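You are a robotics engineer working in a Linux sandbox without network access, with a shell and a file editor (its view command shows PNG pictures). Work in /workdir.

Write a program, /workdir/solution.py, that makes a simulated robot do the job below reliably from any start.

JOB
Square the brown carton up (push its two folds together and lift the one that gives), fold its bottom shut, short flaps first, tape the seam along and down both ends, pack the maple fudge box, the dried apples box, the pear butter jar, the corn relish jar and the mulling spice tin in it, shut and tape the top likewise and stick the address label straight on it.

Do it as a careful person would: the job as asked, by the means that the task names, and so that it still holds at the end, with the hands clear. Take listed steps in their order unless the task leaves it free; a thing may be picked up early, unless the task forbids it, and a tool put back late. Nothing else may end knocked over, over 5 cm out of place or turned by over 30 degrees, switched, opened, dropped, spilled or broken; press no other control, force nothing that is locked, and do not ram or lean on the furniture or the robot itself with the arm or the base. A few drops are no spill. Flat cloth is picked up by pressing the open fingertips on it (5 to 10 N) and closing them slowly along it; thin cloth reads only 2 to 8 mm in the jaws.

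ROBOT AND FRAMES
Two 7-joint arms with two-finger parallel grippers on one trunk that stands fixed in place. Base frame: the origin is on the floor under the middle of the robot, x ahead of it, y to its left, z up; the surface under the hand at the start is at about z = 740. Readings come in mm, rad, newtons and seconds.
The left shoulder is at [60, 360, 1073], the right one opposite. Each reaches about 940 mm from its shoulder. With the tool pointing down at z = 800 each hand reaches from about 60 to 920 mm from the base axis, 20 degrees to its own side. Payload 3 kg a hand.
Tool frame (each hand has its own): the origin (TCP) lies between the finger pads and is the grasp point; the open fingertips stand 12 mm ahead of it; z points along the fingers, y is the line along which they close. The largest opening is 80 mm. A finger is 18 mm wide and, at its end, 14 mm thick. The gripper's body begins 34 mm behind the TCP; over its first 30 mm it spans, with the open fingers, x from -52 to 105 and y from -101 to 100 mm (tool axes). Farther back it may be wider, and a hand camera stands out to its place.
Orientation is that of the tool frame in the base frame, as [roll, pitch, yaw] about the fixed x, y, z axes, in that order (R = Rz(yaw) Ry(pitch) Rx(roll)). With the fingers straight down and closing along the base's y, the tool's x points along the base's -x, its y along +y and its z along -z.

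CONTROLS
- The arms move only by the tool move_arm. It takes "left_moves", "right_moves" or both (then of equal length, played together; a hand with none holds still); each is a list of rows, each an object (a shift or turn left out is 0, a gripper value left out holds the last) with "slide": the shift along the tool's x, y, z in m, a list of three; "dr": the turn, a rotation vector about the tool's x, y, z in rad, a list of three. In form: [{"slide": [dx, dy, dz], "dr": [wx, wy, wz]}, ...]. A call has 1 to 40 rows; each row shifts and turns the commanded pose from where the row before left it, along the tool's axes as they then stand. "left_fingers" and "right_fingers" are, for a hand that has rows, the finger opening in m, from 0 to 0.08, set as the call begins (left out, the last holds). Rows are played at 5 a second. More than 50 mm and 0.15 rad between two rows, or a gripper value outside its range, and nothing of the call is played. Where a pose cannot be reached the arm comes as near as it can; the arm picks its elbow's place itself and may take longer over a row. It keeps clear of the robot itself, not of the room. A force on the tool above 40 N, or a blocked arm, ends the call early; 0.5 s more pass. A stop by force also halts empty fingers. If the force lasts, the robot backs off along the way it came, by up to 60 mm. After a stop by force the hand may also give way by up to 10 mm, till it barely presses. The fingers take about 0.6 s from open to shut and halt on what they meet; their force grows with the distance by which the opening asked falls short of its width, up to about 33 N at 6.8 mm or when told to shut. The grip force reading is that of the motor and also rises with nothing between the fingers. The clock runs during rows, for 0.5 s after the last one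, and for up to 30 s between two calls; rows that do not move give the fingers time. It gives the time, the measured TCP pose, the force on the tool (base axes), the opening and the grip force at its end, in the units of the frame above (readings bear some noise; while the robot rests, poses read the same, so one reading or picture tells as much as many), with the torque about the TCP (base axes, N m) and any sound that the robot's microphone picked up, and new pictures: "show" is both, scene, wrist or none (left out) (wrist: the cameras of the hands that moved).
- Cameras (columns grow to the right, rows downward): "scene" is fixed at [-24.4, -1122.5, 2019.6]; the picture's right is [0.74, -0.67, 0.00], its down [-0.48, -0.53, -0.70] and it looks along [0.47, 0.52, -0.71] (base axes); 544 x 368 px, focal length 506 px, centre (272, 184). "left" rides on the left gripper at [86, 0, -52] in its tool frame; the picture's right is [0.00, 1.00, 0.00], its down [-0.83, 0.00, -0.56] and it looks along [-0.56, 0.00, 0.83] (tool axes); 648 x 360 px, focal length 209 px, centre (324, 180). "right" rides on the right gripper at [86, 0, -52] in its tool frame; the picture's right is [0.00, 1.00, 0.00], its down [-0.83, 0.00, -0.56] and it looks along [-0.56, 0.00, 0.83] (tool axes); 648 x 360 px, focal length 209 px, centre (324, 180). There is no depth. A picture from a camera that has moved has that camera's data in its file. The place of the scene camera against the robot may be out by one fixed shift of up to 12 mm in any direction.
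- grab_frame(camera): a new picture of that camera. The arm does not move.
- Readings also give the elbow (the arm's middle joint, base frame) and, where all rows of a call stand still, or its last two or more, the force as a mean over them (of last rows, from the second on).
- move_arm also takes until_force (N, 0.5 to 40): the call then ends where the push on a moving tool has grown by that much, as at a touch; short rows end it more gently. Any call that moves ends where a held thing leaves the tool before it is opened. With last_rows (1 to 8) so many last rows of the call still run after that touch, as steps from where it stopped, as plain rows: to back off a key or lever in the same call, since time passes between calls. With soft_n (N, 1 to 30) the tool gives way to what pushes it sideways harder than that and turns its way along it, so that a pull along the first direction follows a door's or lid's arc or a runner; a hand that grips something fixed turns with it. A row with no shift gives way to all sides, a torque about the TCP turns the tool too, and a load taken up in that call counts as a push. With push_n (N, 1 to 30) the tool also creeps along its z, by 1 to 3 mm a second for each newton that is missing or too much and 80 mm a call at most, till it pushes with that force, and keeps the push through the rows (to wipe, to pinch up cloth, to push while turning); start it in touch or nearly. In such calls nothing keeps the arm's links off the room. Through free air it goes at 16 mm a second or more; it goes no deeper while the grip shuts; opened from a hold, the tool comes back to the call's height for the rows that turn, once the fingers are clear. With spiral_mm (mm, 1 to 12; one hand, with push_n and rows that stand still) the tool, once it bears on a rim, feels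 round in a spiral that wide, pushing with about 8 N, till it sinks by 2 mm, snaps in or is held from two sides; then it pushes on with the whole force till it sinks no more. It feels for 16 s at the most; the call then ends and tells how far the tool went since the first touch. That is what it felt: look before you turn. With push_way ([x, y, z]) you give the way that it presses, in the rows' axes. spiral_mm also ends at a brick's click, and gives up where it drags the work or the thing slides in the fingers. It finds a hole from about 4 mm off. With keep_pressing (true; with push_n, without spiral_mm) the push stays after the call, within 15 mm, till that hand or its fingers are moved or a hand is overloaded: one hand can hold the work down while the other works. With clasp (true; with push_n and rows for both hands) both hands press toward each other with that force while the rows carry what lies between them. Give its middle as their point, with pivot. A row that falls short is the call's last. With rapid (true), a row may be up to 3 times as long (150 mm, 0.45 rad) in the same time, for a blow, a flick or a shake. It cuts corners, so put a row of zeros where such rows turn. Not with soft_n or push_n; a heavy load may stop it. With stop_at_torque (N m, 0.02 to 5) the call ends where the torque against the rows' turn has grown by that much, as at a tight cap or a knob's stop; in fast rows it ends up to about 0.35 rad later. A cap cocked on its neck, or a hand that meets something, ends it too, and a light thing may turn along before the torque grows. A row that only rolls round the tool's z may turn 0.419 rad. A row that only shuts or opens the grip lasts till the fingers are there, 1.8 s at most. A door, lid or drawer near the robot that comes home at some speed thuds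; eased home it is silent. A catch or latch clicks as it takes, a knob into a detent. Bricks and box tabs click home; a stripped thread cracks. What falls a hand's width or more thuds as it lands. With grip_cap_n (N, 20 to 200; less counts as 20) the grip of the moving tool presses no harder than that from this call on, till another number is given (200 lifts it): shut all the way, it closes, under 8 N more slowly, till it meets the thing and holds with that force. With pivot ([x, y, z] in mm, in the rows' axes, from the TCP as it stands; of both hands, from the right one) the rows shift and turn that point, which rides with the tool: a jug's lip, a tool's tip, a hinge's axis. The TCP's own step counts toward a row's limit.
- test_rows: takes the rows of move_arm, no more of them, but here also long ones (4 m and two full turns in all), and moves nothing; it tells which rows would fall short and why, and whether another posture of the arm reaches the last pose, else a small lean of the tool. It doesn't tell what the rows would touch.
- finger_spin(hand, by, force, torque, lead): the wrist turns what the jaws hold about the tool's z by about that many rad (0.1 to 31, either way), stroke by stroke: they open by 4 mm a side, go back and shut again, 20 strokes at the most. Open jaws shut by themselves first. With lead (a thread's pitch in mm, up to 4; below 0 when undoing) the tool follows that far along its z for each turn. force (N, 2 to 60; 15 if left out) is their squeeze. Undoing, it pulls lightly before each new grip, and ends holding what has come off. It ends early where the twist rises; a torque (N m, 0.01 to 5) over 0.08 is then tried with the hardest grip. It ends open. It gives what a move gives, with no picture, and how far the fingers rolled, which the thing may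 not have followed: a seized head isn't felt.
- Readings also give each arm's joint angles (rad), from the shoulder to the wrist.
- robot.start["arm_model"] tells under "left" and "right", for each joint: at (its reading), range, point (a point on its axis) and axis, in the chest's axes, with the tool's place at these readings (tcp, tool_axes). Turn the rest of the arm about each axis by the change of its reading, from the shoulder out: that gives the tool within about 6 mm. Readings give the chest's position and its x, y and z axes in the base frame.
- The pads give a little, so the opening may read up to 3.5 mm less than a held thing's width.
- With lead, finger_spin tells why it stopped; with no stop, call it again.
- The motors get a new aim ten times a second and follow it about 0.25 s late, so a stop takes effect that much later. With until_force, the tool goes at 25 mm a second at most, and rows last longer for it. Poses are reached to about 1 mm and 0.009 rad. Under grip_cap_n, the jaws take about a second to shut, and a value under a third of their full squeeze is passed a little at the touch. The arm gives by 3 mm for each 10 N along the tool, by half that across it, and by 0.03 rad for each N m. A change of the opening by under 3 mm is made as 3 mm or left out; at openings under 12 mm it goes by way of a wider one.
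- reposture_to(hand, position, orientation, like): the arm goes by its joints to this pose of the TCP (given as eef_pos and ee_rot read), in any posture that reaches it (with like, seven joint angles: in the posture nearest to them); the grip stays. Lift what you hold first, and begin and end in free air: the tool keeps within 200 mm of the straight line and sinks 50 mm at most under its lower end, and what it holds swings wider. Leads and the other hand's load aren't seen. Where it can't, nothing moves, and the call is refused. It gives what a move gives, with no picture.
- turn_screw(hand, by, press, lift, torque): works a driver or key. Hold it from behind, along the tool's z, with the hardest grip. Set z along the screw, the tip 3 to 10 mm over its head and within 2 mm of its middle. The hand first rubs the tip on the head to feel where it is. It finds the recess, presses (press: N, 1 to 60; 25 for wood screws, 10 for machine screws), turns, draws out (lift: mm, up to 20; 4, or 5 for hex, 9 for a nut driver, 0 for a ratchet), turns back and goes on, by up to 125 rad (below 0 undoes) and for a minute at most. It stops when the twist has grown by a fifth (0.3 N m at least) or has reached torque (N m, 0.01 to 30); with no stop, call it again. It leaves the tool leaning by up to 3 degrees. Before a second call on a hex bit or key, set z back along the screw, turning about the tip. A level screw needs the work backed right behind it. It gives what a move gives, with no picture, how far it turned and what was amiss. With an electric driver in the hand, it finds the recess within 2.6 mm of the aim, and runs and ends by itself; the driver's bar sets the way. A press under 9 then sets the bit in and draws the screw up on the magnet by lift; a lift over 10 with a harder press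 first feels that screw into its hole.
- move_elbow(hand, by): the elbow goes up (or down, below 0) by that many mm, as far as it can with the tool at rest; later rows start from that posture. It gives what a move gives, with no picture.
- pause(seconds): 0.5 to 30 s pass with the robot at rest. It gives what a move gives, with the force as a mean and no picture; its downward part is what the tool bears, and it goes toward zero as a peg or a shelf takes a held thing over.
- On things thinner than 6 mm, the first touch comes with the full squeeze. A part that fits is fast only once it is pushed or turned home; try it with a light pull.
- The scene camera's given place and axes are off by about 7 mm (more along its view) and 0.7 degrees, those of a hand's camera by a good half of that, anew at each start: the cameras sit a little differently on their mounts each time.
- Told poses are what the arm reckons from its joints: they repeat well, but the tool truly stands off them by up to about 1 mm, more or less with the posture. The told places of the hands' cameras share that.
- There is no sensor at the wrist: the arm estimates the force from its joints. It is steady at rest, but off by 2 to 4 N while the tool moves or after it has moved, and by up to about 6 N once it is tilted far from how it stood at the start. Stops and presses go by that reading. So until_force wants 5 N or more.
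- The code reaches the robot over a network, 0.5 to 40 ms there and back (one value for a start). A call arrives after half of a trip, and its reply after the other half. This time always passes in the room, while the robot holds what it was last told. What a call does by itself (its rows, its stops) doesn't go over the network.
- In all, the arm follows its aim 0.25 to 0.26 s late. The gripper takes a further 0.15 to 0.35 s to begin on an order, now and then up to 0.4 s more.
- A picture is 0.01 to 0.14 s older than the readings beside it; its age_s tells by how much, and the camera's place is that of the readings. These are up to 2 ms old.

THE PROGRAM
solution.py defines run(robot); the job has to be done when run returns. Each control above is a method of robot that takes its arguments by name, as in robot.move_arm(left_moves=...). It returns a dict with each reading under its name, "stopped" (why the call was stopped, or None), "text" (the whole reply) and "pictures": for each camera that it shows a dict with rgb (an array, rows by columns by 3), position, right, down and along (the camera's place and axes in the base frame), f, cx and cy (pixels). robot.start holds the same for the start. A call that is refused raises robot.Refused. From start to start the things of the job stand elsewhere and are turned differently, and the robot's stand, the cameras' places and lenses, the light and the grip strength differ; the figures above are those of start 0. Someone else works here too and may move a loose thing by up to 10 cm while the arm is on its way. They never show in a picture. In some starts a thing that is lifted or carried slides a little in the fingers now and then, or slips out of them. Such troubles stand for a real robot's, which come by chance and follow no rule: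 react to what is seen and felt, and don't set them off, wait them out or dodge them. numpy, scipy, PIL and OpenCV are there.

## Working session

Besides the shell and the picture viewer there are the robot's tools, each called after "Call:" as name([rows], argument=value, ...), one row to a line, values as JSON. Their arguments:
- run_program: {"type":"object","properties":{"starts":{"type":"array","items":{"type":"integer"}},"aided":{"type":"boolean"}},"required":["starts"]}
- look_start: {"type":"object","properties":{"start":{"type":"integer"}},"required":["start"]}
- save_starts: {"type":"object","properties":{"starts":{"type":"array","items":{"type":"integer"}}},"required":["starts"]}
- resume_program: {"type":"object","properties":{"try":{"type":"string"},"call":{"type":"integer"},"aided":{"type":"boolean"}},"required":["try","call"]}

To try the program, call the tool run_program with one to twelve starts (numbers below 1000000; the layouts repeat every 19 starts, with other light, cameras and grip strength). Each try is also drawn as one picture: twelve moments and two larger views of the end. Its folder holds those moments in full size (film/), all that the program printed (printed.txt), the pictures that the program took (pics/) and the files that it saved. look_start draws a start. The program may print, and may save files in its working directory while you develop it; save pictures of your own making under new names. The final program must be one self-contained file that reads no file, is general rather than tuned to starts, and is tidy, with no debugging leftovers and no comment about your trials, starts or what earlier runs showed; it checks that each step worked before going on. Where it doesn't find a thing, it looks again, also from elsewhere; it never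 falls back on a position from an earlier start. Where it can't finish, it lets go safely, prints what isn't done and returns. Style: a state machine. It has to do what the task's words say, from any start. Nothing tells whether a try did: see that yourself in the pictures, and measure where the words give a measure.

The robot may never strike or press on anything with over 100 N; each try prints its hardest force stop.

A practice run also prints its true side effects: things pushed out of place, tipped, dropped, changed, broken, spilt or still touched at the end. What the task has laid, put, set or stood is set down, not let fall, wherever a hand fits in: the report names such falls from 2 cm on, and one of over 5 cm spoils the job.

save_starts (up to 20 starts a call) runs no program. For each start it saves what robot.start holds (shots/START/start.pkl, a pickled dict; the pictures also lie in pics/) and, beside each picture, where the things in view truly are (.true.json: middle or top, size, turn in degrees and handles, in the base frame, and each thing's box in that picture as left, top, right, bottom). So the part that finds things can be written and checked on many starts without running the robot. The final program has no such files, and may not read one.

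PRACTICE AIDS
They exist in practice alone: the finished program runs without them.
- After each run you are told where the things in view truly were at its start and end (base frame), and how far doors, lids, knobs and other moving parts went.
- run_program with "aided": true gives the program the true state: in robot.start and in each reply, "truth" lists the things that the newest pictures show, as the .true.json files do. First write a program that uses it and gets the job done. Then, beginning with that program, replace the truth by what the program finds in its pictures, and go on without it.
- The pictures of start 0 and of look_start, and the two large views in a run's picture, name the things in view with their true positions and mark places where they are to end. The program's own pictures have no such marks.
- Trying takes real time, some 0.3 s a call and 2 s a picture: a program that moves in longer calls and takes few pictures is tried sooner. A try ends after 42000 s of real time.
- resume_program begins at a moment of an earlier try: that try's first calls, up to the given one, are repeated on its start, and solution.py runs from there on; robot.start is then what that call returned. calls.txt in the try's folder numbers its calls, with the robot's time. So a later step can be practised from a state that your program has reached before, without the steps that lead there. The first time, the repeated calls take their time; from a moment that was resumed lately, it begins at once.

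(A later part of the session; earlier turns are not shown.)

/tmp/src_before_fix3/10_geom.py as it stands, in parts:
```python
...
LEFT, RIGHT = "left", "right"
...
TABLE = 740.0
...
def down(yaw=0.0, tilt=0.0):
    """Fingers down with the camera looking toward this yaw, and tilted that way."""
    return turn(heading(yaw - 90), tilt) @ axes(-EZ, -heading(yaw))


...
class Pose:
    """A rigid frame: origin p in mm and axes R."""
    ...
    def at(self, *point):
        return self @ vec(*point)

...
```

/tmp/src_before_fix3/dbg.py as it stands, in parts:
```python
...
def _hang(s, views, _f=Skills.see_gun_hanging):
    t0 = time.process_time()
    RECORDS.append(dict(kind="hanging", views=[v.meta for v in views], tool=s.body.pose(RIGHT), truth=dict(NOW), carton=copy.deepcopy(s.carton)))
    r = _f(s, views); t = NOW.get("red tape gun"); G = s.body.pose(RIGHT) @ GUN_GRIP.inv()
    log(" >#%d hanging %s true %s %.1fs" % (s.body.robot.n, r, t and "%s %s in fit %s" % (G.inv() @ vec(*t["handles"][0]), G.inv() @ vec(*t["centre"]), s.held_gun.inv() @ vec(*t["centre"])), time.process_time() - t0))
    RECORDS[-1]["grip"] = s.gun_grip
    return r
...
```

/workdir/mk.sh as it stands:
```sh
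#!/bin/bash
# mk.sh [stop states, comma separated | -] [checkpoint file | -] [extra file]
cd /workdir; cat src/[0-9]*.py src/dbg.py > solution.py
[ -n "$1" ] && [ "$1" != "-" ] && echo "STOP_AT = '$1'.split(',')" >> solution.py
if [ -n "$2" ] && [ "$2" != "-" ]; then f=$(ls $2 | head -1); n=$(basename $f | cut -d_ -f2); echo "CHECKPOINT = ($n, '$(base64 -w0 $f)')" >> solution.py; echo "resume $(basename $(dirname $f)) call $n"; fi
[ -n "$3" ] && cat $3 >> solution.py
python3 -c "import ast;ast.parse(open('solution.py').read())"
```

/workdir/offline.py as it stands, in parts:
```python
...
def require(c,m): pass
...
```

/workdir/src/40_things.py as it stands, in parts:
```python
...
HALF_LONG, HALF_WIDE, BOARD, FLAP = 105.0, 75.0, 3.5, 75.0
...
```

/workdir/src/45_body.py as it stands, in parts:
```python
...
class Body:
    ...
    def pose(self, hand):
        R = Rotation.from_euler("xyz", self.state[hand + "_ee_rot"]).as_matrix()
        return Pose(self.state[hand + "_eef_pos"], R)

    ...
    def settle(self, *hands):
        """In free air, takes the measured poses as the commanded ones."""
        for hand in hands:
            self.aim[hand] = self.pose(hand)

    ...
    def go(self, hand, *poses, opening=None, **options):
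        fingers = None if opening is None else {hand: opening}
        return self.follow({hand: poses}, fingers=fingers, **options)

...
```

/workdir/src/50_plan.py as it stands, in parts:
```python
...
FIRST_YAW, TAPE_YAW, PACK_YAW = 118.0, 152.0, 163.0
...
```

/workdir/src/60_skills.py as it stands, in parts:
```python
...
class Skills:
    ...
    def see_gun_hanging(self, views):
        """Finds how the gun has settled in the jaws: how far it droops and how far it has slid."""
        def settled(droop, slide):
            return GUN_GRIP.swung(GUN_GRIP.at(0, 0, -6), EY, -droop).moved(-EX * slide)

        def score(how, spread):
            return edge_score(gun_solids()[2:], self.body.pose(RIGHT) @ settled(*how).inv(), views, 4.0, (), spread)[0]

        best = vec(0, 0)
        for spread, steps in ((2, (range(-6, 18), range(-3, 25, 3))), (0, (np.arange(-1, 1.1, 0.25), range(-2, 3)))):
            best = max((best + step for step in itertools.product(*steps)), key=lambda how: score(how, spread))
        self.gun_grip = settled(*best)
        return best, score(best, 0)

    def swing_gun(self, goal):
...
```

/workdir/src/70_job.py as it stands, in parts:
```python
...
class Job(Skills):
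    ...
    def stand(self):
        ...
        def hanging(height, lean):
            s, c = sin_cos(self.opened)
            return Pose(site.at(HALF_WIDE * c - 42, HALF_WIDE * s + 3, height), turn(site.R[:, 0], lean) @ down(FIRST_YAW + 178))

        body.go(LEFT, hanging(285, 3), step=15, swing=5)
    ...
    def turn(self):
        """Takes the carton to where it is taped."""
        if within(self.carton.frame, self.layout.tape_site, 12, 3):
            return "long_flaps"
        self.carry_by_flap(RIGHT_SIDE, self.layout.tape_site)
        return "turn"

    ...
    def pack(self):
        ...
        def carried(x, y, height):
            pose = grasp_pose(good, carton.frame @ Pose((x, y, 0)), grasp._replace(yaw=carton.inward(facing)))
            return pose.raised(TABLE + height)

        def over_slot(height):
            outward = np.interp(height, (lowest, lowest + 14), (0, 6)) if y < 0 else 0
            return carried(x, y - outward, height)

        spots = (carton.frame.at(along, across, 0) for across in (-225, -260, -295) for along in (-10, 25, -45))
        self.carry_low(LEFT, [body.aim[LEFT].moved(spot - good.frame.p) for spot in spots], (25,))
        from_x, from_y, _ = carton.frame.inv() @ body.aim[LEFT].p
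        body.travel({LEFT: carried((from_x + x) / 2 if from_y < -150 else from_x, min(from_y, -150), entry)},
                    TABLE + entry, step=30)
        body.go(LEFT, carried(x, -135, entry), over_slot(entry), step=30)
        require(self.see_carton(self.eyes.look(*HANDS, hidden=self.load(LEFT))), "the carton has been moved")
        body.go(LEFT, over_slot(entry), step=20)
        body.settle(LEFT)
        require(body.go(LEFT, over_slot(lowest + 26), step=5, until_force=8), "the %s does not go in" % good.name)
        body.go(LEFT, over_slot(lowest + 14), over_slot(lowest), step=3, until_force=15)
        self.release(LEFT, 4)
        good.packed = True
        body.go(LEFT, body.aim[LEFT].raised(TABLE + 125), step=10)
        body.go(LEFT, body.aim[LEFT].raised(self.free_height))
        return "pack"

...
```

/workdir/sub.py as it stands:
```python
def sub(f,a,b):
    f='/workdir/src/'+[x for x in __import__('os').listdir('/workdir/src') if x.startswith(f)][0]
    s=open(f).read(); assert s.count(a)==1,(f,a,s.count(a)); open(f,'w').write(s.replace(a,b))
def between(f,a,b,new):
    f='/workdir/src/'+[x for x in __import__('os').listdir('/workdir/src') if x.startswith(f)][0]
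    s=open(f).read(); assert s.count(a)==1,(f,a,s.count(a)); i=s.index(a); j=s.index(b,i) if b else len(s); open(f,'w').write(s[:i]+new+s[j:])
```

```bash
cd /workdir && cat > /tmp/e.py <<'EOF'
from sub import *
sub('70','''        def over_slot(height):
            outward = np.interp(height, (lowest, lowest + 14), (0, 6)) if y < 0 else 0
            return carried(x, y - outward, height)
''','''        def over_slot(height, along=0, inward=0):
            outward = np.interp(height, (lowest, lowest + 14), (0, 6)) if y < 0 else 0
            return carried(x + along, y - outward - np.sign(y) * inward, height)

        def gets_down(*way):
            body.go(LEFT, over_slot(entry, *way), step=20)
            body.settle(LEFT)
            if body.go(LEFT, over_slot(lowest + 26, *way), step=5, until_force=8):
                body.go(LEFT, over_slot(lowest + 14, *way), over_slot(lowest, *way), step=3, until_force=15)
            return body.pose(LEFT).p[2] < TABLE + lowest + 5
''')
sub('70','''        body.go(LEFT, over_slot(entry), step=20)
        body.settle(LEFT)
        require(body.go(LEFT, over_slot(lowest + 26), step=5, until_force=8), "the %s does not go in" % good.name)
        body.go(LEFT, over_slot(lowest + 14), over_slot(lowest), step=3, until_force=15)
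''','''        require(any(gets_down(*way) for way in ((0, 0), (0, 4), (-7, 2), (7, 2))), "the %s does not go in" % good.name)
''')
sub('60','''        self.gun_grip = settled(*best)
        return best, score(best, 0)
''','''        self.gun_grip = settled(*best)
''')
EOF
python3 /tmp/e.py && cat src/30_vision.py && awk 'length>120{print FILENAME": "FNR": "length}' src/[0-9]*.py
```

```text
# ---------------------------------------------------------------- solids

class Solid:
    """A convex outline, drawn out from low to high along the z of its frame."""

    def __init__(self, frame, outline, low, high):
        count = len(outline)
        self.corners = frame @ np.vstack([np.c_[outline, np.full(count, z)] for z in (low, high)])
        along = np.roll(outline, -1, 0) - outline
        sides = np.c_[along[:, 1], -along[:, 0], np.zeros(count)]
        sides /= np.linalg.norm(sides, axis=1, keepdims=True)
        self.normals = np.vstack([sides, -EZ, EZ]) @ frame.R.T
        self.offsets = (self.corners @ self.normals.T).max(0)
        i = np.arange(count)
        j = (i + 1) % count
        self.ends = np.vstack([np.c_[i, j], np.c_[i, j] + count, np.c_[j, j + count]])
        self.faces = np.vstack([np.c_[i, 0 * i + count], np.c_[i, 0 * i + count + 1], np.c_[i, j]])

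    def edges(self, eye, spacing):
        """Points on the edges that show from the eye, and their directions."""
        facing = (self.normals @ eye > self.offsets)[self.faces]
        sharp = (self.normals[self.faces[:, 0]] * self.normals[self.faces[:, 1]]).sum(1) < 0.7
        shown = (facing[:, 0] != facing[:, 1]) | (facing.all(1) & sharp)
        points, ways = [np.empty((0, 3))], [np.empty((0, 3))]
        for a, b in self.corners[self.ends[shown]]:
            length = np.linalg.norm(b - a)
            if length > 4:
                count = max(1, round(length / spacing))
                points.append(a + np.outer((np.arange(count) + 0.5) / count, b - a))
                ways.append(np.tile((b - a) / length, (count, 1)))
        return np.vstack(points), np.vstack(ways)

    def hides(self, eye, points):
        """Which of the points lie in or behind this solid, seen from the eye."""
        rate = (points - eye) @ self.normals.T
        share = (self.offsets - 0.3 - self.normals @ eye) / np.where(rate == 0, 1e-9, rate)
        enter = np.where(rate < 0, share, 0).max(1)
        leave = np.where(rate >= 0, share, 1).min(1)
        return enter < np.minimum(leave, 1)

    def distance(self, points):
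        """How far the points are outside, at least; below zero inside."""
        return (points @ self.normals.T - self.offsets).max(-1)

    def wire(self):
        """Points along all edges."""
        return np.vstack([np.linspace(a, b, 2 + int(np.linalg.norm(b - a) / 10))
                          for a, b in self.corners[self.ends]])


def block(low, high, frame=Pose()):
    low, high = np.minimum(low, high), np.maximum(low, high)
    outline = [(low[0], low[1]), (high[0], low[1]), (high[0], high[1]), (low[0], high[1])]
    return Solid(frame, np.array(outline, float), low[2], high[2])


def drum(x, y, radius, low, high, frame=Pose()):
    angles = np.linspace(0, 2 * math.pi, 24, endpoint=False)
    return Solid(frame, np.c_[np.cos(angles), np.sin(angles)] * radius + (x, y), low, high)


def clearance(these, those, enough=30.0):
    """The least gap between two lists of solids, counted up to enough."""
    least = enough
    for a, b in itertools.product(these, those):
        apart = np.maximum(a.corners.min(0) - b.corners.max(0), b.corners.min(0) - a.corners.max(0))
        if apart.max() < least:
            least = min(least, a.distance(b.wire).min(), b.distance(a.wire).min())
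    return least


def hand_solids(opening, frame=Pose()):
    """The gripper: pads, fingers, body, the box on its back and the camera."""
    half = opening / 2
    parts = [((-10, s * half, -12), (10, s * (half + 15), 12)) for s in (1, -1)]
    parts += [((-11, s * half, -25), (11, s * (half + 21), -12)) for s in (1, -1)]
    parts += [((-11, s * half, -38), (11, s * (half + 28), -25)) for s in (1, -1)]
    parts += [((-18, -102, -58), (18, 102, -36)), ((-31, -102, -102), (31, 102, -58)),
              ((-52, -15, -82), (-28, 15, -48)), ((75, -16, -106), (112, 16, -52))]
    return [block(low, high, frame) for low, high in parts]


# ---------------------------------------------------------------- pictures

WOOD = vec(205, 155, 95)
WAYS = 12


class View:
    """One picture, with the place of its camera."""

    def __init__(self, picture, mount=Pose(), gain=1.0):
        R = np.column_stack([picture[key] for key in ("right", "down", "along")])
        self.frame = Pose(picture["position"], Rotation.from_matrix(R).as_matrix()) @ mount
        self.f, self.centre = picture["f"], vec(picture["cx"], picture["cy"]) - 0.5
        self.rgb = np.asarray(picture["rgb"], np.float32) * np.float32(gain)
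        self.free = np.zeros(self.rgb.shape[:2], np.uint8)
        self.free[2:-2, 2:-2] = 1
        self.maps = {}

    def pixels(self, points):
        local = (points - self.frame.p) @ self.frame.R
        depth = local[..., 2:]
        uv = local[..., :2] / np.maximum(depth, 5) * self.f + self.centre
        return np.where(depth > 5, uv, -1000)

    def rays(self, uv):
        local = np.c_[(uv - self.centre) / self.f, np.ones(len(uv))]
        return local / np.linalg.norm(local, axis=1, keepdims=True) @ self.frame.R.T

    def cover(self, solids):
        """Takes the pixels that these solids fill out of the picture."""
        for solid in solids:
            uv = self.pixels(solid.wire)
            uv = np.clip(uv[uv[:, 0] != -1000], -5000, 5000)
            if len(uv) > 2:
                hull = cv2.convexHull(uv.astype(np.int32))
                cv2.fillConvexPoly(self.free, hull, 0)
                cv2.polylines(self.free, [hull], True, 0, 7)

    def read(self, image, points):
        """The image's values where a grid of points shows."""
        uv = self.pixels(points).astype(np.float32)
        return cv2.remap(image, uv[..., 0], uv[..., 1], cv2.INTER_LINEAR)

    def tones(self):
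        """Brightness, redness and blueness, as logarithms against the wood."""
        if "tones" not in self.maps:
            r, g, b = np.moveaxis(np.log((self.rgb + 20) / (WOOD + 20)), 2, 0)
            self.maps["tones"] = np.dstack([(r + 2 * g + b) / 4, r - g, b - g]).astype(np.float32)
        return self.maps["tones"]

    def edge_maps(self, spread):
        """For each direction, how clearly (0 to 255) an edge runs within spread pixels."""
        if spread not in self.maps:
            if spread:
                size = np.ones((2 * spread + 1,) * 2, np.uint8)
                maps = [cv2.GaussianBlur(cv2.dilate(m, size), (0, 0), 0.6 * spread)
                        for m in self.edge_maps(0)]
            else:
                steps = np.array([self.steps(math.pi * k / WAYS) for k in range(WAYS)])
                clear = np.maximum(steps - 0.6 * np.roll(steps, WAYS // 2, 0), 0)
                maps = np.tanh(np.log1p(clear / (3 * np.median(steps) + 0.002)) / 2) * self.free * 255
            self.maps[spread] = np.array(maps, np.uint8)
        return self.maps[spread]

    def steps(self, angle):
        x, y = np.meshgrid(np.arange(-6, 7), np.arange(-6, 7))
        along = x * math.cos(angle) + y * math.sin(angle)
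        across = y * math.cos(angle) - x * math.sin(angle)
        kernel = across * np.exp(-along ** 2 / 12 - across ** 2 / 1.3)
        change = cv2.filter2D(self.tones(), -1, kernel / (kernel * across).sum())
        return np.sqrt(change ** 2 @ np.float32([1, 2, 2]))


def table_grid(xs, ys, z):
    x, y = np.meshgrid(xs, ys, indexing="ij")
    return np.dstack([x, y, np.full(x.shape, z)]).astype(float)


# ---------------------------------------------------------------- camera mounts

PAD_MIDDLE = vec(0, 5.2, 1.7)


def find_pads(views, guesses):
    """The middles of the black pads: what stays dark in all of a hand's pictures."""
    brightest = np.max([view.rgb.max(2) for view in views], 0)
    dark = ndimage.binary_opening(brightest < 0.42 * np.median(brightest), iterations=2)
    labels, count = ndimage.label(ndimage.binary_fill_holes(dark))
    blobs = [np.argwhere(labels == i + 1)[:, ::-1] for i in range(count)]
    middles = [blob.mean(0) for blob in blobs if 800 < len(blob) < 2800]
    found = [[m for m in middles if np.linalg.norm(m - guess) < 45] for guess in guesses]
    return np.vstack(found) if all(len(near) == 1 for near in found) else None


def table_features(view):
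    """Corner features of the table top, rectified so that they match between views."""
    grid = table_grid(np.arange(450, 1150), np.arange(-850, 450), TABLE + 15)
    grey = view.read(np.clip(view.rgb.mean(2), 0, 255), grid).astype(np.uint8)
    free = view.read(cv2.erode(view.free, np.ones((9, 9), np.uint8)), grid)
    keys, codes = cv2.SIFT_create(2500, contrastThreshold=0.015).detectAndCompute(grey, free)
    spots = np.array([(450 + key.pt[1], key.pt[0] - 850, TABLE + 15) for key in keys])
    return spots.reshape(-1, 3), codes


def matched_rays(views):
    """For each two views, their indices and the rays (camera axes) to features in both."""
    features = [table_features(view) for view in views]
    for i, j in itertools.combinations(range(len(views)), 2):
        (a, a_codes), (b, b_codes) = features[i], features[j]
        if min(len(a), len(b)) < 10:
            continue
        near = (spatial.distance.cdist(a, b) < 60).astype(np.uint8)
        matches = [m[0] for m in cv2.BFMatcher().knnMatch(a_codes, b_codes, 2, mask=near)
                   if len(m) == 2 and m[0].distance < min(260, 0.7 * m[1].distance)]
        if matches:
            spots = a[[m.queryIdx for m in matches]], b[[m.trainIdx for m in matches]]
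            yield [(k, views[k].rays(views[k].pixels(p)) @ views[k].frame.R)
                   for k, p in zip((i, j), spots)]


def find_mounts(shots):
    """How the hands' cameras truly sit against their told places, or None.

    shots holds (hand, view, tool pose, opening). The pads fix where a camera is,
    features seen from two places fix how it is turned.
    """
    views = [shot[1] for shot in shots]
    pads = {}
    for hand in HANDS:
        own = [shot for shot in shots if shot[0] == hand]
        _, view, tool, opening = own[0]
        places = tool @ ((PAD_MIDDLE + (0, opening / 2, 0)) * np.array([(1, -1, 1), (1, 1, 1)]))
        seen = find_pads([shot[1] for shot in own], view.pixels(places))
        if seen is None:
            return None
        pads[hand] = view, places, seen
    pairs = list(matched_rays(views))

    def mounts_of(x):
        return {hand: Pose(v[:3], Rotation.from_rotvec(np.radians(v[3:])).as_matrix())
                for hand, v in zip(HANDS, x.reshape(2, 6))}

    def misfit(x):
        mounts = mounts_of(x)
        frames = [view.frame @ mounts[hand] for hand, view, _, _ in shots]
        parts = [x / np.tile([10, 10, 10, 0.3, 0.3, 0.3], 2)]
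        for hand, (view, places, seen) in pads.items():
            local = (view.frame @ mounts[hand]).inv() @ places
            parts.append(4 * (local[:, :2] / local[:, 2:] * view.f + view.centre - seen).ravel())
        for (i, a_rays), (j, b_rays) in pairs:
            normal = np.cross(a_rays @ frames[i].R.T, b_rays @ frames[j].R.T)
            gap = normal @ (frames[j].p - frames[i].p) / np.linalg.norm(normal, axis=1)
            parts.append(np.sign(gap) * np.sqrt(0.3 * np.log1p((gap / tolerance) ** 2)))
        return np.concatenate(parts)

    x = np.zeros(12)
    for tolerance in (20, 3, 1):
        x = optimize.least_squares(misfit, x).x
    return mounts_of(x)


# ---------------------------------------------------------------- fitting shapes

def outline(solids, frame, view, spacing, screens=()):
    """The visible edge points of a shape, in its own frame, and their ways in the picture."""
    eye = frame.inv() @ view.frame.p
    points, ways = map(np.vstack, zip(*(solid.edges(eye, spacing) for solid in solids)))
    shown = np.ones(len(points), bool)
    for solid in (*solids, *screens):
        shown &= ~solid.hides(eye, points)
    points, ways = points[shown], ways[shown]
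    run = view.pixels(frame @ (points + ways)) - view.pixels(frame @ points)
    return points, np.round(np.arctan2(run[:, 1], run[:, 0]) * WAYS / math.pi).astype(int) % WAYS


def support(view, points, ways, spread):
    """Edge strength at rows of points, and which of them are in sight."""
    maps = view.edge_maps(spread)
    height, width = view.free.shape
    uv = np.clip(view.pixels(points), 0, (width - 1, height - 1)).astype(np.float32)
    u, v = uv[..., 0], uv[..., 1]
    strength = cv2.remap(maps.reshape(-1, width), u, v + np.float32(ways * height), cv2.INTER_LINEAR)
    sight = cv2.remap(view.free, u, v, cv2.INTER_NEAREST)
    return strength * sight / np.float32(255), sight


def edge_score(solids, frame, views, spacing=6.0, screens=(), spread=0):
    """Mean edge strength on the shape's outline, and the length of it that is in sight."""
    total = count = 0.0
    for view in views:
        points, ways = outline(solids, frame, view, spacing, screens)
        if len(points):
            strength, sight = support(view, (frame @ points)[None], ways, spread)
            total, count = total + strength.sum(), count + sight.sum()
    return total / max(count, 1), count * spacing


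def best_places(solids, frame, views, reach, step, turns, spread, spacing, keep=1):
    """The level places within reach of a frame where the shape's edges show best."""
    offsets = np.arange(-reach, reach + step / 2, step)
    shifts = table_grid(offsets, offsets, 0).reshape(-1, 1, 3)
    scores = np.zeros((len(turns), len(shifts)))
    for row, degrees in zip(scores, turns):
        turned = frame.swung(frame.p, EZ, degrees)
        count = np.full(len(shifts), 10.0)
        for view in views:
            points, ways = outline(solids, turned, view, spacing)
            if len(points):
                strength, sight = support(view, turned @ points + shifts, ways, spread)
                row += strength.sum(1)
                count += sight.sum(1)
        row /= np.maximum(count, 0.85 * count[len(shifts) // 2])
    cube = scores.reshape(len(turns), len(offsets), len(offsets))
    peaks = np.flatnonzero(cube == ndimage.maximum_filter(cube, 3))
    peaks = peaks[np.argsort(-scores.flat[peaks])][:keep]
    return [frame.swung(frame.p, EZ, turns[k // len(shifts)]).moved(shifts[k % len(shifts), 0])
            for k in peaks]


def fit(solids, frame, views, reach, swing, spacing=6.0, keep=4):
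    """Searches reach mm and swing degrees round a frame; gives the best frame and its score."""
    radius = max(np.linalg.norm(solid.corners[:, :2], axis=1).max() for solid in solids)
    per_mm = math.degrees(1 / radius)

    def turns(span, step):
        return np.arange(-math.ceil(span / step), math.ceil(span / step) + 1) * step

    step = 3.0 if reach < 50 else 5.0
    results = []
    for place in best_places(solids, frame, views, math.ceil(reach / step) * step, step,
                             turns(swing, 1.5 * step * per_mm), 2, 2 * spacing, keep):
        for fine, spread in ((1.25, 1), (0.4, 0)):
            span = min(swing, 4 * fine * per_mm)
            place, = best_places(solids, place, views, 4 * fine, fine,
                                 turns(span, 1.34 * fine * per_mm), spread, spacing)
        results.append((place, edge_score(solids, place, views, spacing)[0]))
    return max(results, key=lambda result: result[1])
src/70_job.py: 220: 129
```

```bash
cd /workdir && cat > /tmp/e.py <<'EOF'
from sub import *
sub('70','''            return Pose(site.at(HALF_WIDE * c - 42, HALF_WIDE * s + 3, height), turn(site.R[:, 0], lean) @ down(FIRST_YAW + 178))
''','''            R = turn(site.R[:, 0], lean) @ down(FIRST_YAW + 178)
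            return Pose(site.at(HALF_WIDE * c - 42, HALF_WIDE * s + 3, height), R)
''')
EOF
python3 /tmp/e.py && sed -i 's/log(" >#%d hanging %s true %s %.1fs" % (s.body.robot.n, r,/log(" >#%d hanging %s true %s %.1fs" % (s.body.robot.n, s.gun_grip.p - GUN_GRIP.p,/' src/dbg.py && ./mk.sh - -
```

```text
(no output)
```

Call:
run_program(starts=[58,59,63,79,80,81], aided=true)

```text
start 58: the program ran to its end; ended at 517 s after 240 calls; force stops 0; side effects: parcel back bottom is still touched; parcel gun is still touched; picture: runs/106_start58/film.png
truly, at the start (base frame, mm): brown carton middle [731.0, -300.0, 742.0], turned -75.0 degrees; maple fudge box middle [741.0, 8.0, 758.0], turned 94.0 degrees; brown carton inside top [683.0, -312.0, 818.0], turned -75.0 degrees; dried apples box middle [610.0, -7.0, 762.0], turned 148.0 degrees; pear butter jar middle [603.0, -142.0, 763.0], turned 79.0 degrees; corn relish jar middle [789.0, -105.0, 763.0], turned 3.0 degrees; mulling spice tin middle [711.0, -102.0, 760.0], turned -16.0 degrees; address label middle [850.0, 19.0, 815.0], turned -72.0 degrees; brown carton left bottom flap middle [636.0, -294.0, 748.0], turned to 0.0 degrees (shut 90.0, open 0.0); brown carton front bottom flap middle [640.0, -324.0, 742.0], turned to 0.0 degrees (shut 90.0, open 0.0); label feeder middle [875.0, 27.0, 777.0], turned -72.0 degrees; brown carton left wall middle [723.0, -271.0, 748.0], turned to 2.0 degrees (shut 90.0, open 0.0); brown carton back bottom flap middle [678.0, -469.0, 751.0], turned to 0.0 degrees (shut 90.0, open 0.0)
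truly, at the end (base frame, mm): brown carton middle [589.0, -238.0, 871.0], turned -31.0 degrees; maple fudge box middle [594.0, 175.0, 758.0], turned 73.0 degrees; corn relish jar middle [597.0, 267.0, 763.0], turned -109.0 degrees; brown carton back bottom flap middle [654.0, -143.0, 927.0], turned to 90.3 degrees (shut 90.0, open 0.0); brown carton back wall middle [674.0, -110.0, 871.0], turned to 92.6 degrees (shut 90.0, open 0.0); red tape gun middle [618.0, -359.0, 1090.0], turned -83.0 degrees; brown carton left bottom flap middle [572.0, -140.0, 923.0], turned to 90.0 degrees (shut 90.0, open 0.0); brown carton front bottom flap middle [608.0, -205.0, 927.0], turned to 89.8 degrees (shut 90.0, open 0.0); brown carton left wall middle [540.0, -119.0, 871.0], turned to 87.4 degrees (shut 90.0, open 0.0); brown carton right wall middle [723.0, -229.0, 871.0], turned to 87.4 degrees (shut 90.0, open 0.0); brown carton left top flap middle [540.0, -119.0, 782.0], turned to 0.0 degrees (shut 90.0, open 0.0); brown carton right top flap middle [722.0, -230.0, 782.0], turned to -0.0 degrees (shut 90.0, open 0.0); brown carton front top flap middle [589.0, -238.0, 778.0], turned to -0.2 degrees (shut 90.0, open 0.0); label feeder middle [875.0, 27.0, 777.0], turned -72.0 degrees
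truly, parts that move: brown carton left bottom flap turns from 90 (shut) to 0 (open) degrees: 0 at the start, 0 to 114.7 on the way, 90 at the end; brown carton front bottom flap turns from 90 (shut) to 0 (open) degrees: 0 at the start, -3.6 to 89.9 on the way, 89.8 at the end; brown carton left wall turns from 90 (shut) to 0 (open) degrees: 2 at the start, 2 to 90.9 on the way, 87.4 at the end; brown carton back bottom flap turns from 90 (shut) to 0 (open) degrees: 0 at the start, -0.4 to 90.3 on the way, 90.3 at the end; brown carton right bottom flap turns from 90 (shut) to 0 (open) degrees: -0 at the start, -0 to 113.7 on the way, 90 at the end; brown carton back wall turns from 90 (shut) to 0 (open) degrees: 178 at the start, 45.1 to 178 on the way, 92.6 at the end; brown carton right wall turns from 90 (shut) to 0 (open) degrees: 2 at the start, 2 to 134.9 on the way, 87.4 at the end; brown carton left top flap turns from 90 (shut) to 0 (open) degrees: 0 at the start, 0 to 0 on the way, 0 at the end
run tape: a move was cut short: out of reach
recover: a move was cut short: out of reach
recover: it found no way there; nothing moved
recover: it found no way there; nothing moved
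recover: it found no way there; nothing moved
recover: it found no way there; nothing moved
recover: it found no way there; nothing moved
Not done: tape the bottom; pack the goods; fold the top shut; tape the top; stick the label on
ended #240 t=517

start 59: the program ran to its end; ended at 2055 s after 863 calls; force stops 1, the hardest at 40 N; side effects: maple fudge box was let fall 2 cm into its place; dried apples box was let fall 2 cm into its place; pear butter jar was let fall 3 cm into its place; corn relish jar was let fall 3 cm into its place; picture: runs/106_start59/film.png
truly, at the start (base frame, mm): brown carton middle [706.0, -224.0, 742.0], turned -88.0 degrees; maple fudge box middle [692.0, -47.0, 758.0], turned -131.0 degrees; brown carton inside top [657.0, -226.0, 818.0], turned -88.0 degrees; dried apples box middle [848.0, 91.0, 762.0], turned -153.0 degrees; pear butter jar middle [586.0, -48.0, 763.0], turned -94.0 degrees; corn relish jar middle [714.0, 74.0, 763.0], turned -98.0 degrees; mulling spice tin middle [798.0, 224.0, 760.0], turned 32.0 degrees; address label middle [838.0, -44.0, 815.0], turned -98.0 degrees; brown carton front bottom flap middle [613.0, -228.0, 742.0], turned to 0.0 degrees (shut 90.0, open 0.0); brown carton left bottom flap middle [615.0, -197.0, 748.0], turned to 0.0 degrees (shut 90.0, open 0.0); brown carton back bottom flap middle [618.0, -377.0, 751.0], turned to 0.0 degrees (shut 90.0, open 0.0); brown carton left wall middle [705.0, -194.0, 748.0], turned to 2.0 degrees (shut 90.0, open 0.0); brown carton back wall middle [712.0, -374.0, 751.0], turned to 178.0 degrees (shut 90.0, open 0.0); label feeder middle [864.0, -47.0, 777.0], turned -98.0 degrees; brown carton left top flap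 middle [795.0, -191.0, 748.0], turned to 0.0 degrees (shut 90.0, open 0.0); brown carton front top flap middle [800.0, -220.0, 742.0], turned to 0.0 degrees (shut 90.0, open 0.0)
truly, at the end (base frame, mm): brown carton middle [608.0, -236.0, 798.0], turned 142.0 degrees; address label middle [679.0, -154.0, 855.0], turned -127.0 degrees; brown carton front top flap middle [632.0, -206.0, 853.0], turned to 90.0 degrees (shut 90.0, open 0.0); brown carton left top flap middle [706.0, -217.0, 849.0], turned to 89.8 degrees (shut 90.0, open 0.0); brown carton left wall middle [737.0, -240.0, 798.0], turned to 87.7 degrees (shut 90.0, open 0.0); brown carton right top flap middle [601.0, -130.0, 849.0], turned to 89.8 degrees (shut 90.0, open 0.0); brown carton back top flap middle [675.0, -142.0, 853.0], turned to 90.1 degrees (shut 90.0, open 0.0); red tape gun middle [827.0, -589.0, 769.0], turned 18.0 degrees
truly, parts that move: brown carton front bottom flap turns from 90 (shut) to 0 (open) degrees: 0 at the start, -3.2 to 89.9 on the way, 89.9 at the end; brown carton left bottom flap turns from 90 (shut) to 0 (open) degrees: 0 at the start, 0 to 113.2 on the way, 89.7 at the end; brown carton back bottom flap turns from 90 (shut) to 0 (open) degrees: 0 at the start, -0.6 to 90 on the way, 89.9 at the end; brown carton left wall turns from 90 (shut) to 0 (open) degrees: 2 at the start, 2 to 134.1 on the way, 87.7 at the end; brown carton back wall turns from 90 (shut) to 0 (open) degrees: 178 at the start, 45.9 to 178 on the way, 92.3 at the end; brown carton left top flap turns from 90 (shut) to 0 (open) degrees: 0 at the start, -0.4 to 117 on the way, 89.8 at the end; brown carton front top flap turns from 90 (shut) to 0 (open) degrees: 0 at the start, -156.4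 to 90.1 on the way, 90 at the end; brown carton back top flap turns from 90 (shut) to 0 (open) degrees: 0 at the start, -149.9 to 90.3 on the way, 90.1 at the end
fetch gun: a move was cut short: stopped in row 1 (right hand): the force on the tool passed its limit at 40 N (the readings are from after the stop); the commanded pose is now the measured one
run tape: a move was cut short: out of reach
check flaps: a long flap is not down
check flaps: a long flap is not down
check flaps: a long flap is not down
check flaps: a long flap is not down
check flaps: a long flap is not down
pack: the carton has been moved
pack: the carton has been moved
pack: the carton has been moved
The parcel is done.
ended #863 t=2055

start 63: the program ran to its end; ended at 582 s after 259 calls; force stops 0; side effects: none; picture: runs/106_start63/film.png
truly, at the start (base frame, mm): brown carton middle [719.0, -239.0, 742.0], turned -113.0 degrees; maple fudge box middle [774.0, -40.0, 758.0], turned -171.0 degrees; brown carton inside top [673.0, -219.0, 818.0], turned -113.0 degrees; dried apples box middle [716.0, 221.0, 762.0], turned -118.0 degrees; pear butter jar middle [659.0, -42.0, 763.0], turned 96.0 degrees; corn relish jar middle [635.0, 53.0, 763.0], turned 104.0 degrees; mulling spice tin middle [722.0, 48.0, 760.0], turned -73.0 degrees; address label middle [809.0, 72.0, 815.0], turned -91.0 degrees; brown carton back bottom flap middle [574.0, -340.0, 751.0], turned to 0.0 degrees (shut 90.0, open 0.0); brown carton back wall middle [660.0, -376.0, 751.0], turned to 178.0 degrees (shut 90.0, open 0.0); brown carton right bottom flap middle [565.0, -369.0, 744.0], turned to -0.0 degrees (shut 90.0, open 0.0); brown carton right wall middle [648.0, -404.0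, 744.0], turned to 2.0 degrees (shut 90.0, open 0.0); brown carton front bottom flap middle [632.0, -202.0, 742.0], turned to 0.0 degrees (shut 90.0, open 0.0); brown carton left bottom flap middle [648.0, -176.0, 748.0], turned to 0.0 degrees (shut 90.0, open 0.0); brown carton left wall middle [731.0, -211.0, 748.0], turned to 2.0 degrees (shut 90.0, open 0.0); brown carton back top flap middle [746.0, -413.0, 751.0], turned to 0.0 degrees (shut 90.0, open 0.0)
truly, at the end (base frame, mm): brown carton middle [585.0, -233.0, 871.0], turned -23.0 degrees; brown carton inside top [616.0, -163.0, 921.0], turned -23.0 degrees; address label middle [809.0, 72.0, 815.0], turned -91.0 degrees; brown carton front bottom flap middle [597.0, -206.0, 951.0], turned to 52.2 degrees (shut 90.0, open 0.0); brown carton left bottom flap middle [554.0, -137.0, 924.0], turned to 88.5 degrees (shut 90.0, open 0.0); brown carton right wall middle [716.0, -206.0, 871.0], turned to 88.1 degrees (shut 90.0, open 0.0); brown carton front top flap middle [585.0, -233.0, 778.0], turned to 0.0 degrees (shut 90.0, open 0.0); brown carton back bottom flap middle [639.0, -122.0, 950.0], turned to 52.6 degrees (shut 90.0, open 0.0); brown carton left wall middle [520.0, -121.0, 871.0], turned to 88.1 degrees (shut 90.0, open 0.0); brown carton right top flap middle [716.0, -206.0, 782.0], turned to -0.5 degrees (shut 90.0, open 0.0); brown carton back wall middle [651.0, -94.0, 871.0], turned to 91.9 degrees (shut 90.0, open 0.0)
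truly, parts that move: brown carton back bottom flap turns from 90 (shut) to 0 (open) degrees: 0 at the start, -0.4 to 90.3 on the way, 52.6 at the end; brown carton back wall turns from 90 (shut) to 0 (open) degrees: 178 at the start, 45 to 178 on the way, 91.9 at the end; brown carton right bottom flap turns from 90 (shut) to 0 (open) degrees: -0 at the start, -0 to 112.5 on the way, 88.5 at the end; brown carton right wall turns from 90 (shut) to 0 (open) degrees: 2 at the start, 2 to 135 on the way, 88.1 at the end; brown carton front bottom flap turns from 90 (shut) to 0 (open) degrees: 0 at the start, -3.6 to 89.6 on the way, 52.2 at the end; brown carton left bottom flap turns from 90 (shut) to 0 (open) degrees: 0 at the start, 0 to 115.2 on the way, 88.5 at the end; brown carton left wall turns from 90 (shut) to 0 (open) degrees: 2 at the start, 2 to 135 on the way, 88.1 at the end; brown carton back top flap turns from 90 (shut) to 0 (open) degrees: 0 at the start, -6.5 to 1.3 on the way, 1.2 at the end
start tape: a move was cut short: stopped in row 17 (right hand): the held thing left the tool; the commanded pose is now the measured one
check flaps: a long flap is not down
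fetch gun: the tape gun is not where it was
fetch gun: the tape gun is not where it was
fetch gun: the tape gun is not where it was
fetch gun: the tape gun is not where it was
fetch gun: the tape gun is not where it was
fetch gun: the tape gun is not where it was
Not done: tape the bottom; pack the goods; fold the top shut; tape the top; stick the label on
ended #259 t=582

start 79: the program ran to its end; ended at 1570 s after 657 calls; force stops 0; side effects: maple fudge box was let fall 4 cm into its place; dried apples box was let fall 3 cm into its place; pear butter jar was let fall 3 cm into its place; corn relish jar was let fall 3 cm into its place; picture: runs/106_start79/film.png
truly, at the start (base frame, mm): brown carton middle [725.0, -246.0, 742.0], turned -86.0 degrees; maple fudge box middle [872.0, -95.0, 758.0], turned 2.0 degrees; brown carton inside top [675.0, -249.0, 818.0], turned -86.0 degrees; dried apples box middle [691.0, 217.0, 762.0], turned -174.0 degrees; pear butter jar middle [672.0, -63.0, 763.0], turned 20.0 degrees; corn relish jar middle [656.0, 50.0, 763.0], turned 84.0 degrees; mulling spice tin middle [740.0, 107.0, 760.0], turned 152.0 degrees; address label middle [829.0, 25.0, 815.0], turned -91.0 degrees; brown carton back bottom flap middle [641.0, -402.0, 751.0], turned to 0.0 degrees (shut 90.0, open 0.0); brown carton right bottom flap middle [647.0, -432.0, 744.0], turned to -0.0 degrees (shut 90.0, open 0.0); brown carton front bottom flap middle [631.0, -252.0, 742.0], turned to 0.0 degrees (shut 90.0, open 0.0); brown carton left bottom flap middle [633.0, -222.0, 748.0], turned to 0.0 degrees (shut 90.0, open 0.0); brown carton back wall middle [735.0, -396.0, 751.0], turned to 178.0 degrees (shut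 90.0, open 0.0); brown carton right wall middle [737.0, -426.0, 744.0], turned to 2.0 degrees (shut 90.0, open 0.0); brown carton left wall middle [723.0, -216.0, 748.0], turned to 2.0 degrees (shut 90.0, open 0.0); brown carton back top flap middle [829.0, -389.0, 751.0], turned to 0.0 degrees (shut 90.0, open 0.0)
truly, at the end (base frame, mm): brown carton middle [621.0, -246.0, 797.0], turned 143.0 degrees; address label middle [686.0, -160.0, 855.0], turned -129.0 degrees; brown carton front top flap middle [644.0, -216.0, 853.0], turned to 90.0 degrees (shut 90.0, open 0.0); brown carton left top flap middle [719.0, -226.0, 849.0], turned to 89.8 degrees (shut 90.0, open 0.0); brown carton right top flap middle [611.0, -140.0, 849.0], turned to 89.8 degrees (shut 90.0, open 0.0); brown carton left wall middle [750.0, -247.0, 797.0], turned to 87.6 degrees (shut 90.0, open 0.0); brown carton back top flap middle [686.0, -150.0, 853.0], turned to 90.1 degrees (shut 90.0, open 0.0); red tape gun middle [809.0, -614.0, 769.0], turned -9.0 degrees; brown carton right wall middle [580.0, -118.0, 797.0], turned to 87.6 degrees (shut 90.0, open 0.0)
truly, parts that move: brown carton back bottom flap turns from 90 (shut) to 0 (open) degrees: 0 at the start, -0.5 to 90.3 on the way, 90 at the end; brown carton right bottom flap turns from 90 (shut) to 0 (open) degrees: -0 at the start, -0 to 113.4 on the way, 89.7 at the end; brown carton front bottom flap turns from 90 (shut) to 0 (open) degrees: 0 at the start, -4.2 to 90.2 on the way, 90 at the end; brown carton left bottom flap turns from 90 (shut) to 0 (open) degrees: 0 at the start, 0 to 112.2 on the way, 89.7 at the end; brown carton back wall turns from 90 (shut) to 0 (open) degrees: 178 at the start, 45 to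 178 on the way, 92.4 at the end; brown carton right wall turns from 90 (shut) to 0 (open) degrees: 2 at the start, 2 to 135 on the way, 87.6 at the end; brown carton left wall turns from 90 (shut) to 0 (open) degrees: 2 at the start, 2 to 135 on the way, 87.6 at the end; brown carton back top flap turns from 90 (shut) to 0 (open) degrees: 0 at the start, -151.4 to 90.3 on the way, 90.1 at the end
clear: a move was cut short: stopped in row 4 (left hand): the held thing left the tool; the commanded pose is now the measured one
recover: the pear butter jar has slipped out
clear: the pear butter jar is not where it was
clear: the pear butter jar is not where it was
pack: a move was cut short: stopped in row 4 (left hand): the held thing left the tool; the commanded pose is now the measured one
pack: the mulling spice tin is not in the jaws
pack: a move was cut short: stopped in row 4 (left hand): the held thing left the tool; the commanded pose is now the measured one
The parcel is done.
ended #657 t=1570

start 80: the program ran to its end; ended at 992 s after 399 calls; force stops 0; side effects: parcel rings was dropped, not set down; maple fudge box was let fall 3 cm into its place; dried apples box was let fall 11 cm into its place; picture: runs/106_start80/film.png
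truly, at the start (base frame, mm): brown carton middle [749.0, -266.0, 742.0], turned -91.0 degrees; maple fudge box middle [731.0, -48.0, 758.0], turned 129.0 degrees; brown carton inside top [700.0, -266.0, 818.0], turned -91.0 degrees; dried apples box middle [715.0, 57.0, 762.0], turned -82.0 degrees; pear butter jar middle [607.0, -17.0, 763.0], turned -108.0 degrees; corn relish jar middle [582.0, 199.0, 763.0], turned -92.0 degrees; mulling spice tin middle [631.0, 107.0, 760.0], turned -68.0 degrees; address label middle [887.0, 30.0, 815.0], turned -86.0 degrees; brown carton back bottom flap middle [654.0, -415.0, 751.0], turned to 0.0 degrees (shut 90.0, open 0.0); brown carton front bottom flap middle [655.0, -265.0, 742.0], turned to 0.0 degrees (shut 90.0, open 0.0); brown carton left bottom flap middle [660.0, -235.0, 748.0], turned to 0.0 degrees (shut 90.0, open 0.0); brown carton back wall middle [747.0, -416.0, 751.0], turned to 178.0 degrees (shut 90.0, open 0.0); brown carton left wall middle [750.0, -236.0, 748.0], turned to 2.0 degrees (shut 90.0, open 0.0); red tape gun middle [753.0, -597.0, 769.0], turned 20.0 degrees; brown carton back top flap middle [841.0, -418.0, 751.0], turned to 0.0 degrees (shut 90.0, open 0.0); brown carton front top flap middle [843.0, -268.0, 742.0], turned to 0.0 degrees (shut 90.0, open 0.0)
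truly, at the end (base frame, mm): brown carton middle [614.0, -140.0, 797.0], turned 161.0 degrees; maple fudge box middle [679.0, -104.0, 765.0], turned 158.0 degrees; brown carton inside top [640.0, -67.0, 748.0], turned 161.0 degrees; dried apples box middle [607.0, 54.0, 762.0], turned 160.0 degrees; pear butter jar middle [622.0, 280.0, 763.0], turned -174.0 degrees; corn relish jar middle [582.0, 199.0, 763.0], turned -92.0 degrees; mulling spice tin middle [696.0, 252.0, 760.0], turned -135.0 degrees; address label middle [887.0, 30.0, 815.0], turned -86.0 degrees; brown carton front top flap middle [601.0, -175.0, 861.0], turned to -78.5 degrees (shut 90.0, open 0.0); brown carton back top flap middle [672.0, 42.0, 863.0], turned to -75.9 degrees (shut 90.0, open 0.0); red tape gun middle [753.0, -595.0, 769.0], turned 18.0 degrees; brown carton right top flap middle [536.0, -31.0, 888.0], turned to -0.0 degrees (shut 90.0, open 0.0); brown carton back wall middle [659.0, 7.0, 798.0], turned to 92.5 degrees (shut 90.0, open 0.0); brown carton right wall middle [536.0, -31.0, 798.0], turned to 87.5 degrees (shut 90.0, open 0.0)
truly, parts that move: brown carton back bottom flap turns from 90 (shut) to 0 (open) degrees: 0 at the start, -0.5 to 90.3 on the way, 90 at the end; brown carton front bottom flap turns from 90 (shut) to 0 (open) degrees: 0 at the start, -3.5 to 90 on the way, 89.8 at the end; brown carton left bottom flap turns from 90 (shut) to 0 (open) degrees: 0 at the start, 0 to 112.8 on the way, 89.7 at the end; brown carton back wall turns from 90 (shut) to 0 (open) degrees: 178 at the start, 45.2 to 178 on the way, 92.5 at the end; brown carton left wall turns from 90 (shut) to 0 (open) degrees: 2 at the start, 2 to 134.8 on the way, 87.5 at the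 end; brown carton back top flap turns from 90 (shut) to 0 (open) degrees: 0 at the start, -150.9 to 2.2 on the way, -75.9 at the end; brown carton front top flap turns from 90 (shut) to 0 (open) degrees: 0 at the start, -152.8 to 0.3 on the way, -78.5 at the end; brown carton right bottom flap turns from 90 (shut) to 0 (open) degrees: -0 at the start, -0 to 111.9 on the way, 89.7 at the end
pack: the carton does not stand where it did
recover: the dried apples box has slipped out
pack: there is no way to move the dried apples box
pack: there is no way to move the dried apples box
pack: there is no way to move the dried apples box
pack: there is no way to move the dried apples box
pack: there is no way to move the dried apples box
Not done: pack the goods; fold the top shut; tape the top; stick the label on
ended #399 t=992

start 81: the program ran to its end; ended at 1289 s after 565 calls; force stops 0; side effects: maple fudge box was let fall 4 cm into its place; pear butter jar was let fall 3 cm into its place; corn relish jar was let fall 2 cm into its place; mulling spice tin was let fall 4 cm into its place; picture: runs/106_start81/film.png
truly, at the start (base frame, mm): brown carton middle [785.0, -216.0, 742.0], turned -87.0 degrees; maple fudge box middle [577.0, 129.0, 758.0], turned 86.0 degrees; brown carton inside top [736.0, -219.0, 818.0], turned -87.0 degrees; dried apples box middle [767.0, 192.0, 762.0], turned 100.0 degrees; pear butter jar middle [686.0, -45.0, 763.0], turned -136.0 degrees; corn relish jar middle [750.0, 60.0, 763.0], turned -175.0 degrees; mulling spice tin middle [676.0, 140.0, 760.0], turned 108.0 degrees; address label middle [880.0, 4.0, 815.0], turned -110.0 degrees; brown carton front bottom flap middle [692.0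, -221.0, 742.0], turned to 0.0 degrees (shut 90.0, open 0.0); brown carton left bottom flap middle [694.0, -191.0, 748.0], turned to 0.0 degrees (shut 90.0, open 0.0); brown carton back bottom flap middle [700.0, -371.0, 751.0], turned to 0.0 degrees (shut 90.0, open 0.0); brown carton left wall middle [784.0, -186.0, 748.0], turned to 2.0 degrees (shut 90.0, open 0.0); brown carton back wall middle [794.0, -366.0, 751.0], turned to 178.0 degrees (shut 90.0, open 0.0); brown carton left top flap middle [873.0, -181.0, 748.0], turned to 0.0 degrees (shut 90.0, open 0.0); brown carton front top flap middle [879.0, -211.0, 742.0], turned to 0.0 degrees (shut 90.0, open 0.0); brown carton back top flap middle [887.0, -360.0, 751.0], turned to 0.0 degrees (shut 90.0, open 0.0)
truly, at the end (base frame, mm): brown carton middle [618.0, -245.0, 797.0], turned 143.0 degrees; address label middle [679.0, -160.0, 855.0], turned -127.0 degrees; brown carton front top flap middle [641.0, -215.0, 853.0], turned to 90.0 degrees (shut 90.0, open 0.0); brown carton left top flap middle [716.0, -225.0, 849.0], turned to 89.8 degrees (shut 90.0, open 0.0); brown carton right top flap middle [608.0, -140.0, 849.0], turned to 89.8 degrees (shut 90.0, open 0.0); brown carton left wall middle [747.0, -246.0, 797.0], turned to 87.5 degrees (shut 90.0, open 0.0); brown carton back top flap middle [683.0, -149.0, 853.0], turned to 90.1 degrees (shut 90.0, open 0.0); red tape gun middle [829.0, -573.0, 769.0], turned 30.0 degrees; brown carton right wall middle [577.0, -118.0, 797.0], turned to 87.5 degrees (shut 90.0, open 0.0)
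truly, parts that move: brown carton front bottom flap turns from 90 (shut) to 0 (open) degrees: 0 at the start, -3.6 to 90 on the way, 90 at the end; brown carton left bottom flap turns from 90 (shut) to 0 (open) degrees: 0 at the start, 0 to 113.6 on the way, 89.7 at the end; brown carton back bottom flap turns from 90 (shut) to 0 (open) degrees: 0 at the start, -0.4 to 90.3 on the way, 90 at the end; brown carton left wall turns from 90 (shut) to 0 (open) degrees: 2 at the start, 2 to 135 on the way, 87.5 at the end; brown carton back wall turns from 90 (shut) to 0 (open) degrees: 178 at the start, 45 to 178 on the way, 92.5 at the end; brown carton left top flap turns from 90 (shut) to 0 (open) degrees: 0 at the start, 0 to 113.2 on the way, 89.8 at the end; brown carton front top flap turns from 90 (shut) to 0 (open) degrees: 0 at the start, -154.8 to 90.1 on the way, 90 at the end; brown carton back top flap turns from 90 (shut) to 0 (open) degrees: 0 at the start, -150.3 to 90.3 on the way, 90.1 at the end
clear: a move was cut short: stopped in row 9 (left hand): the held thing left the tool; the commanded pose is now the measured one
pack: a move was cut short: stopped in row 7 (left hand): the held thing left the tool; the commanded pose is now the measured one
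The parcel is done.
ended #565 t=1289
```

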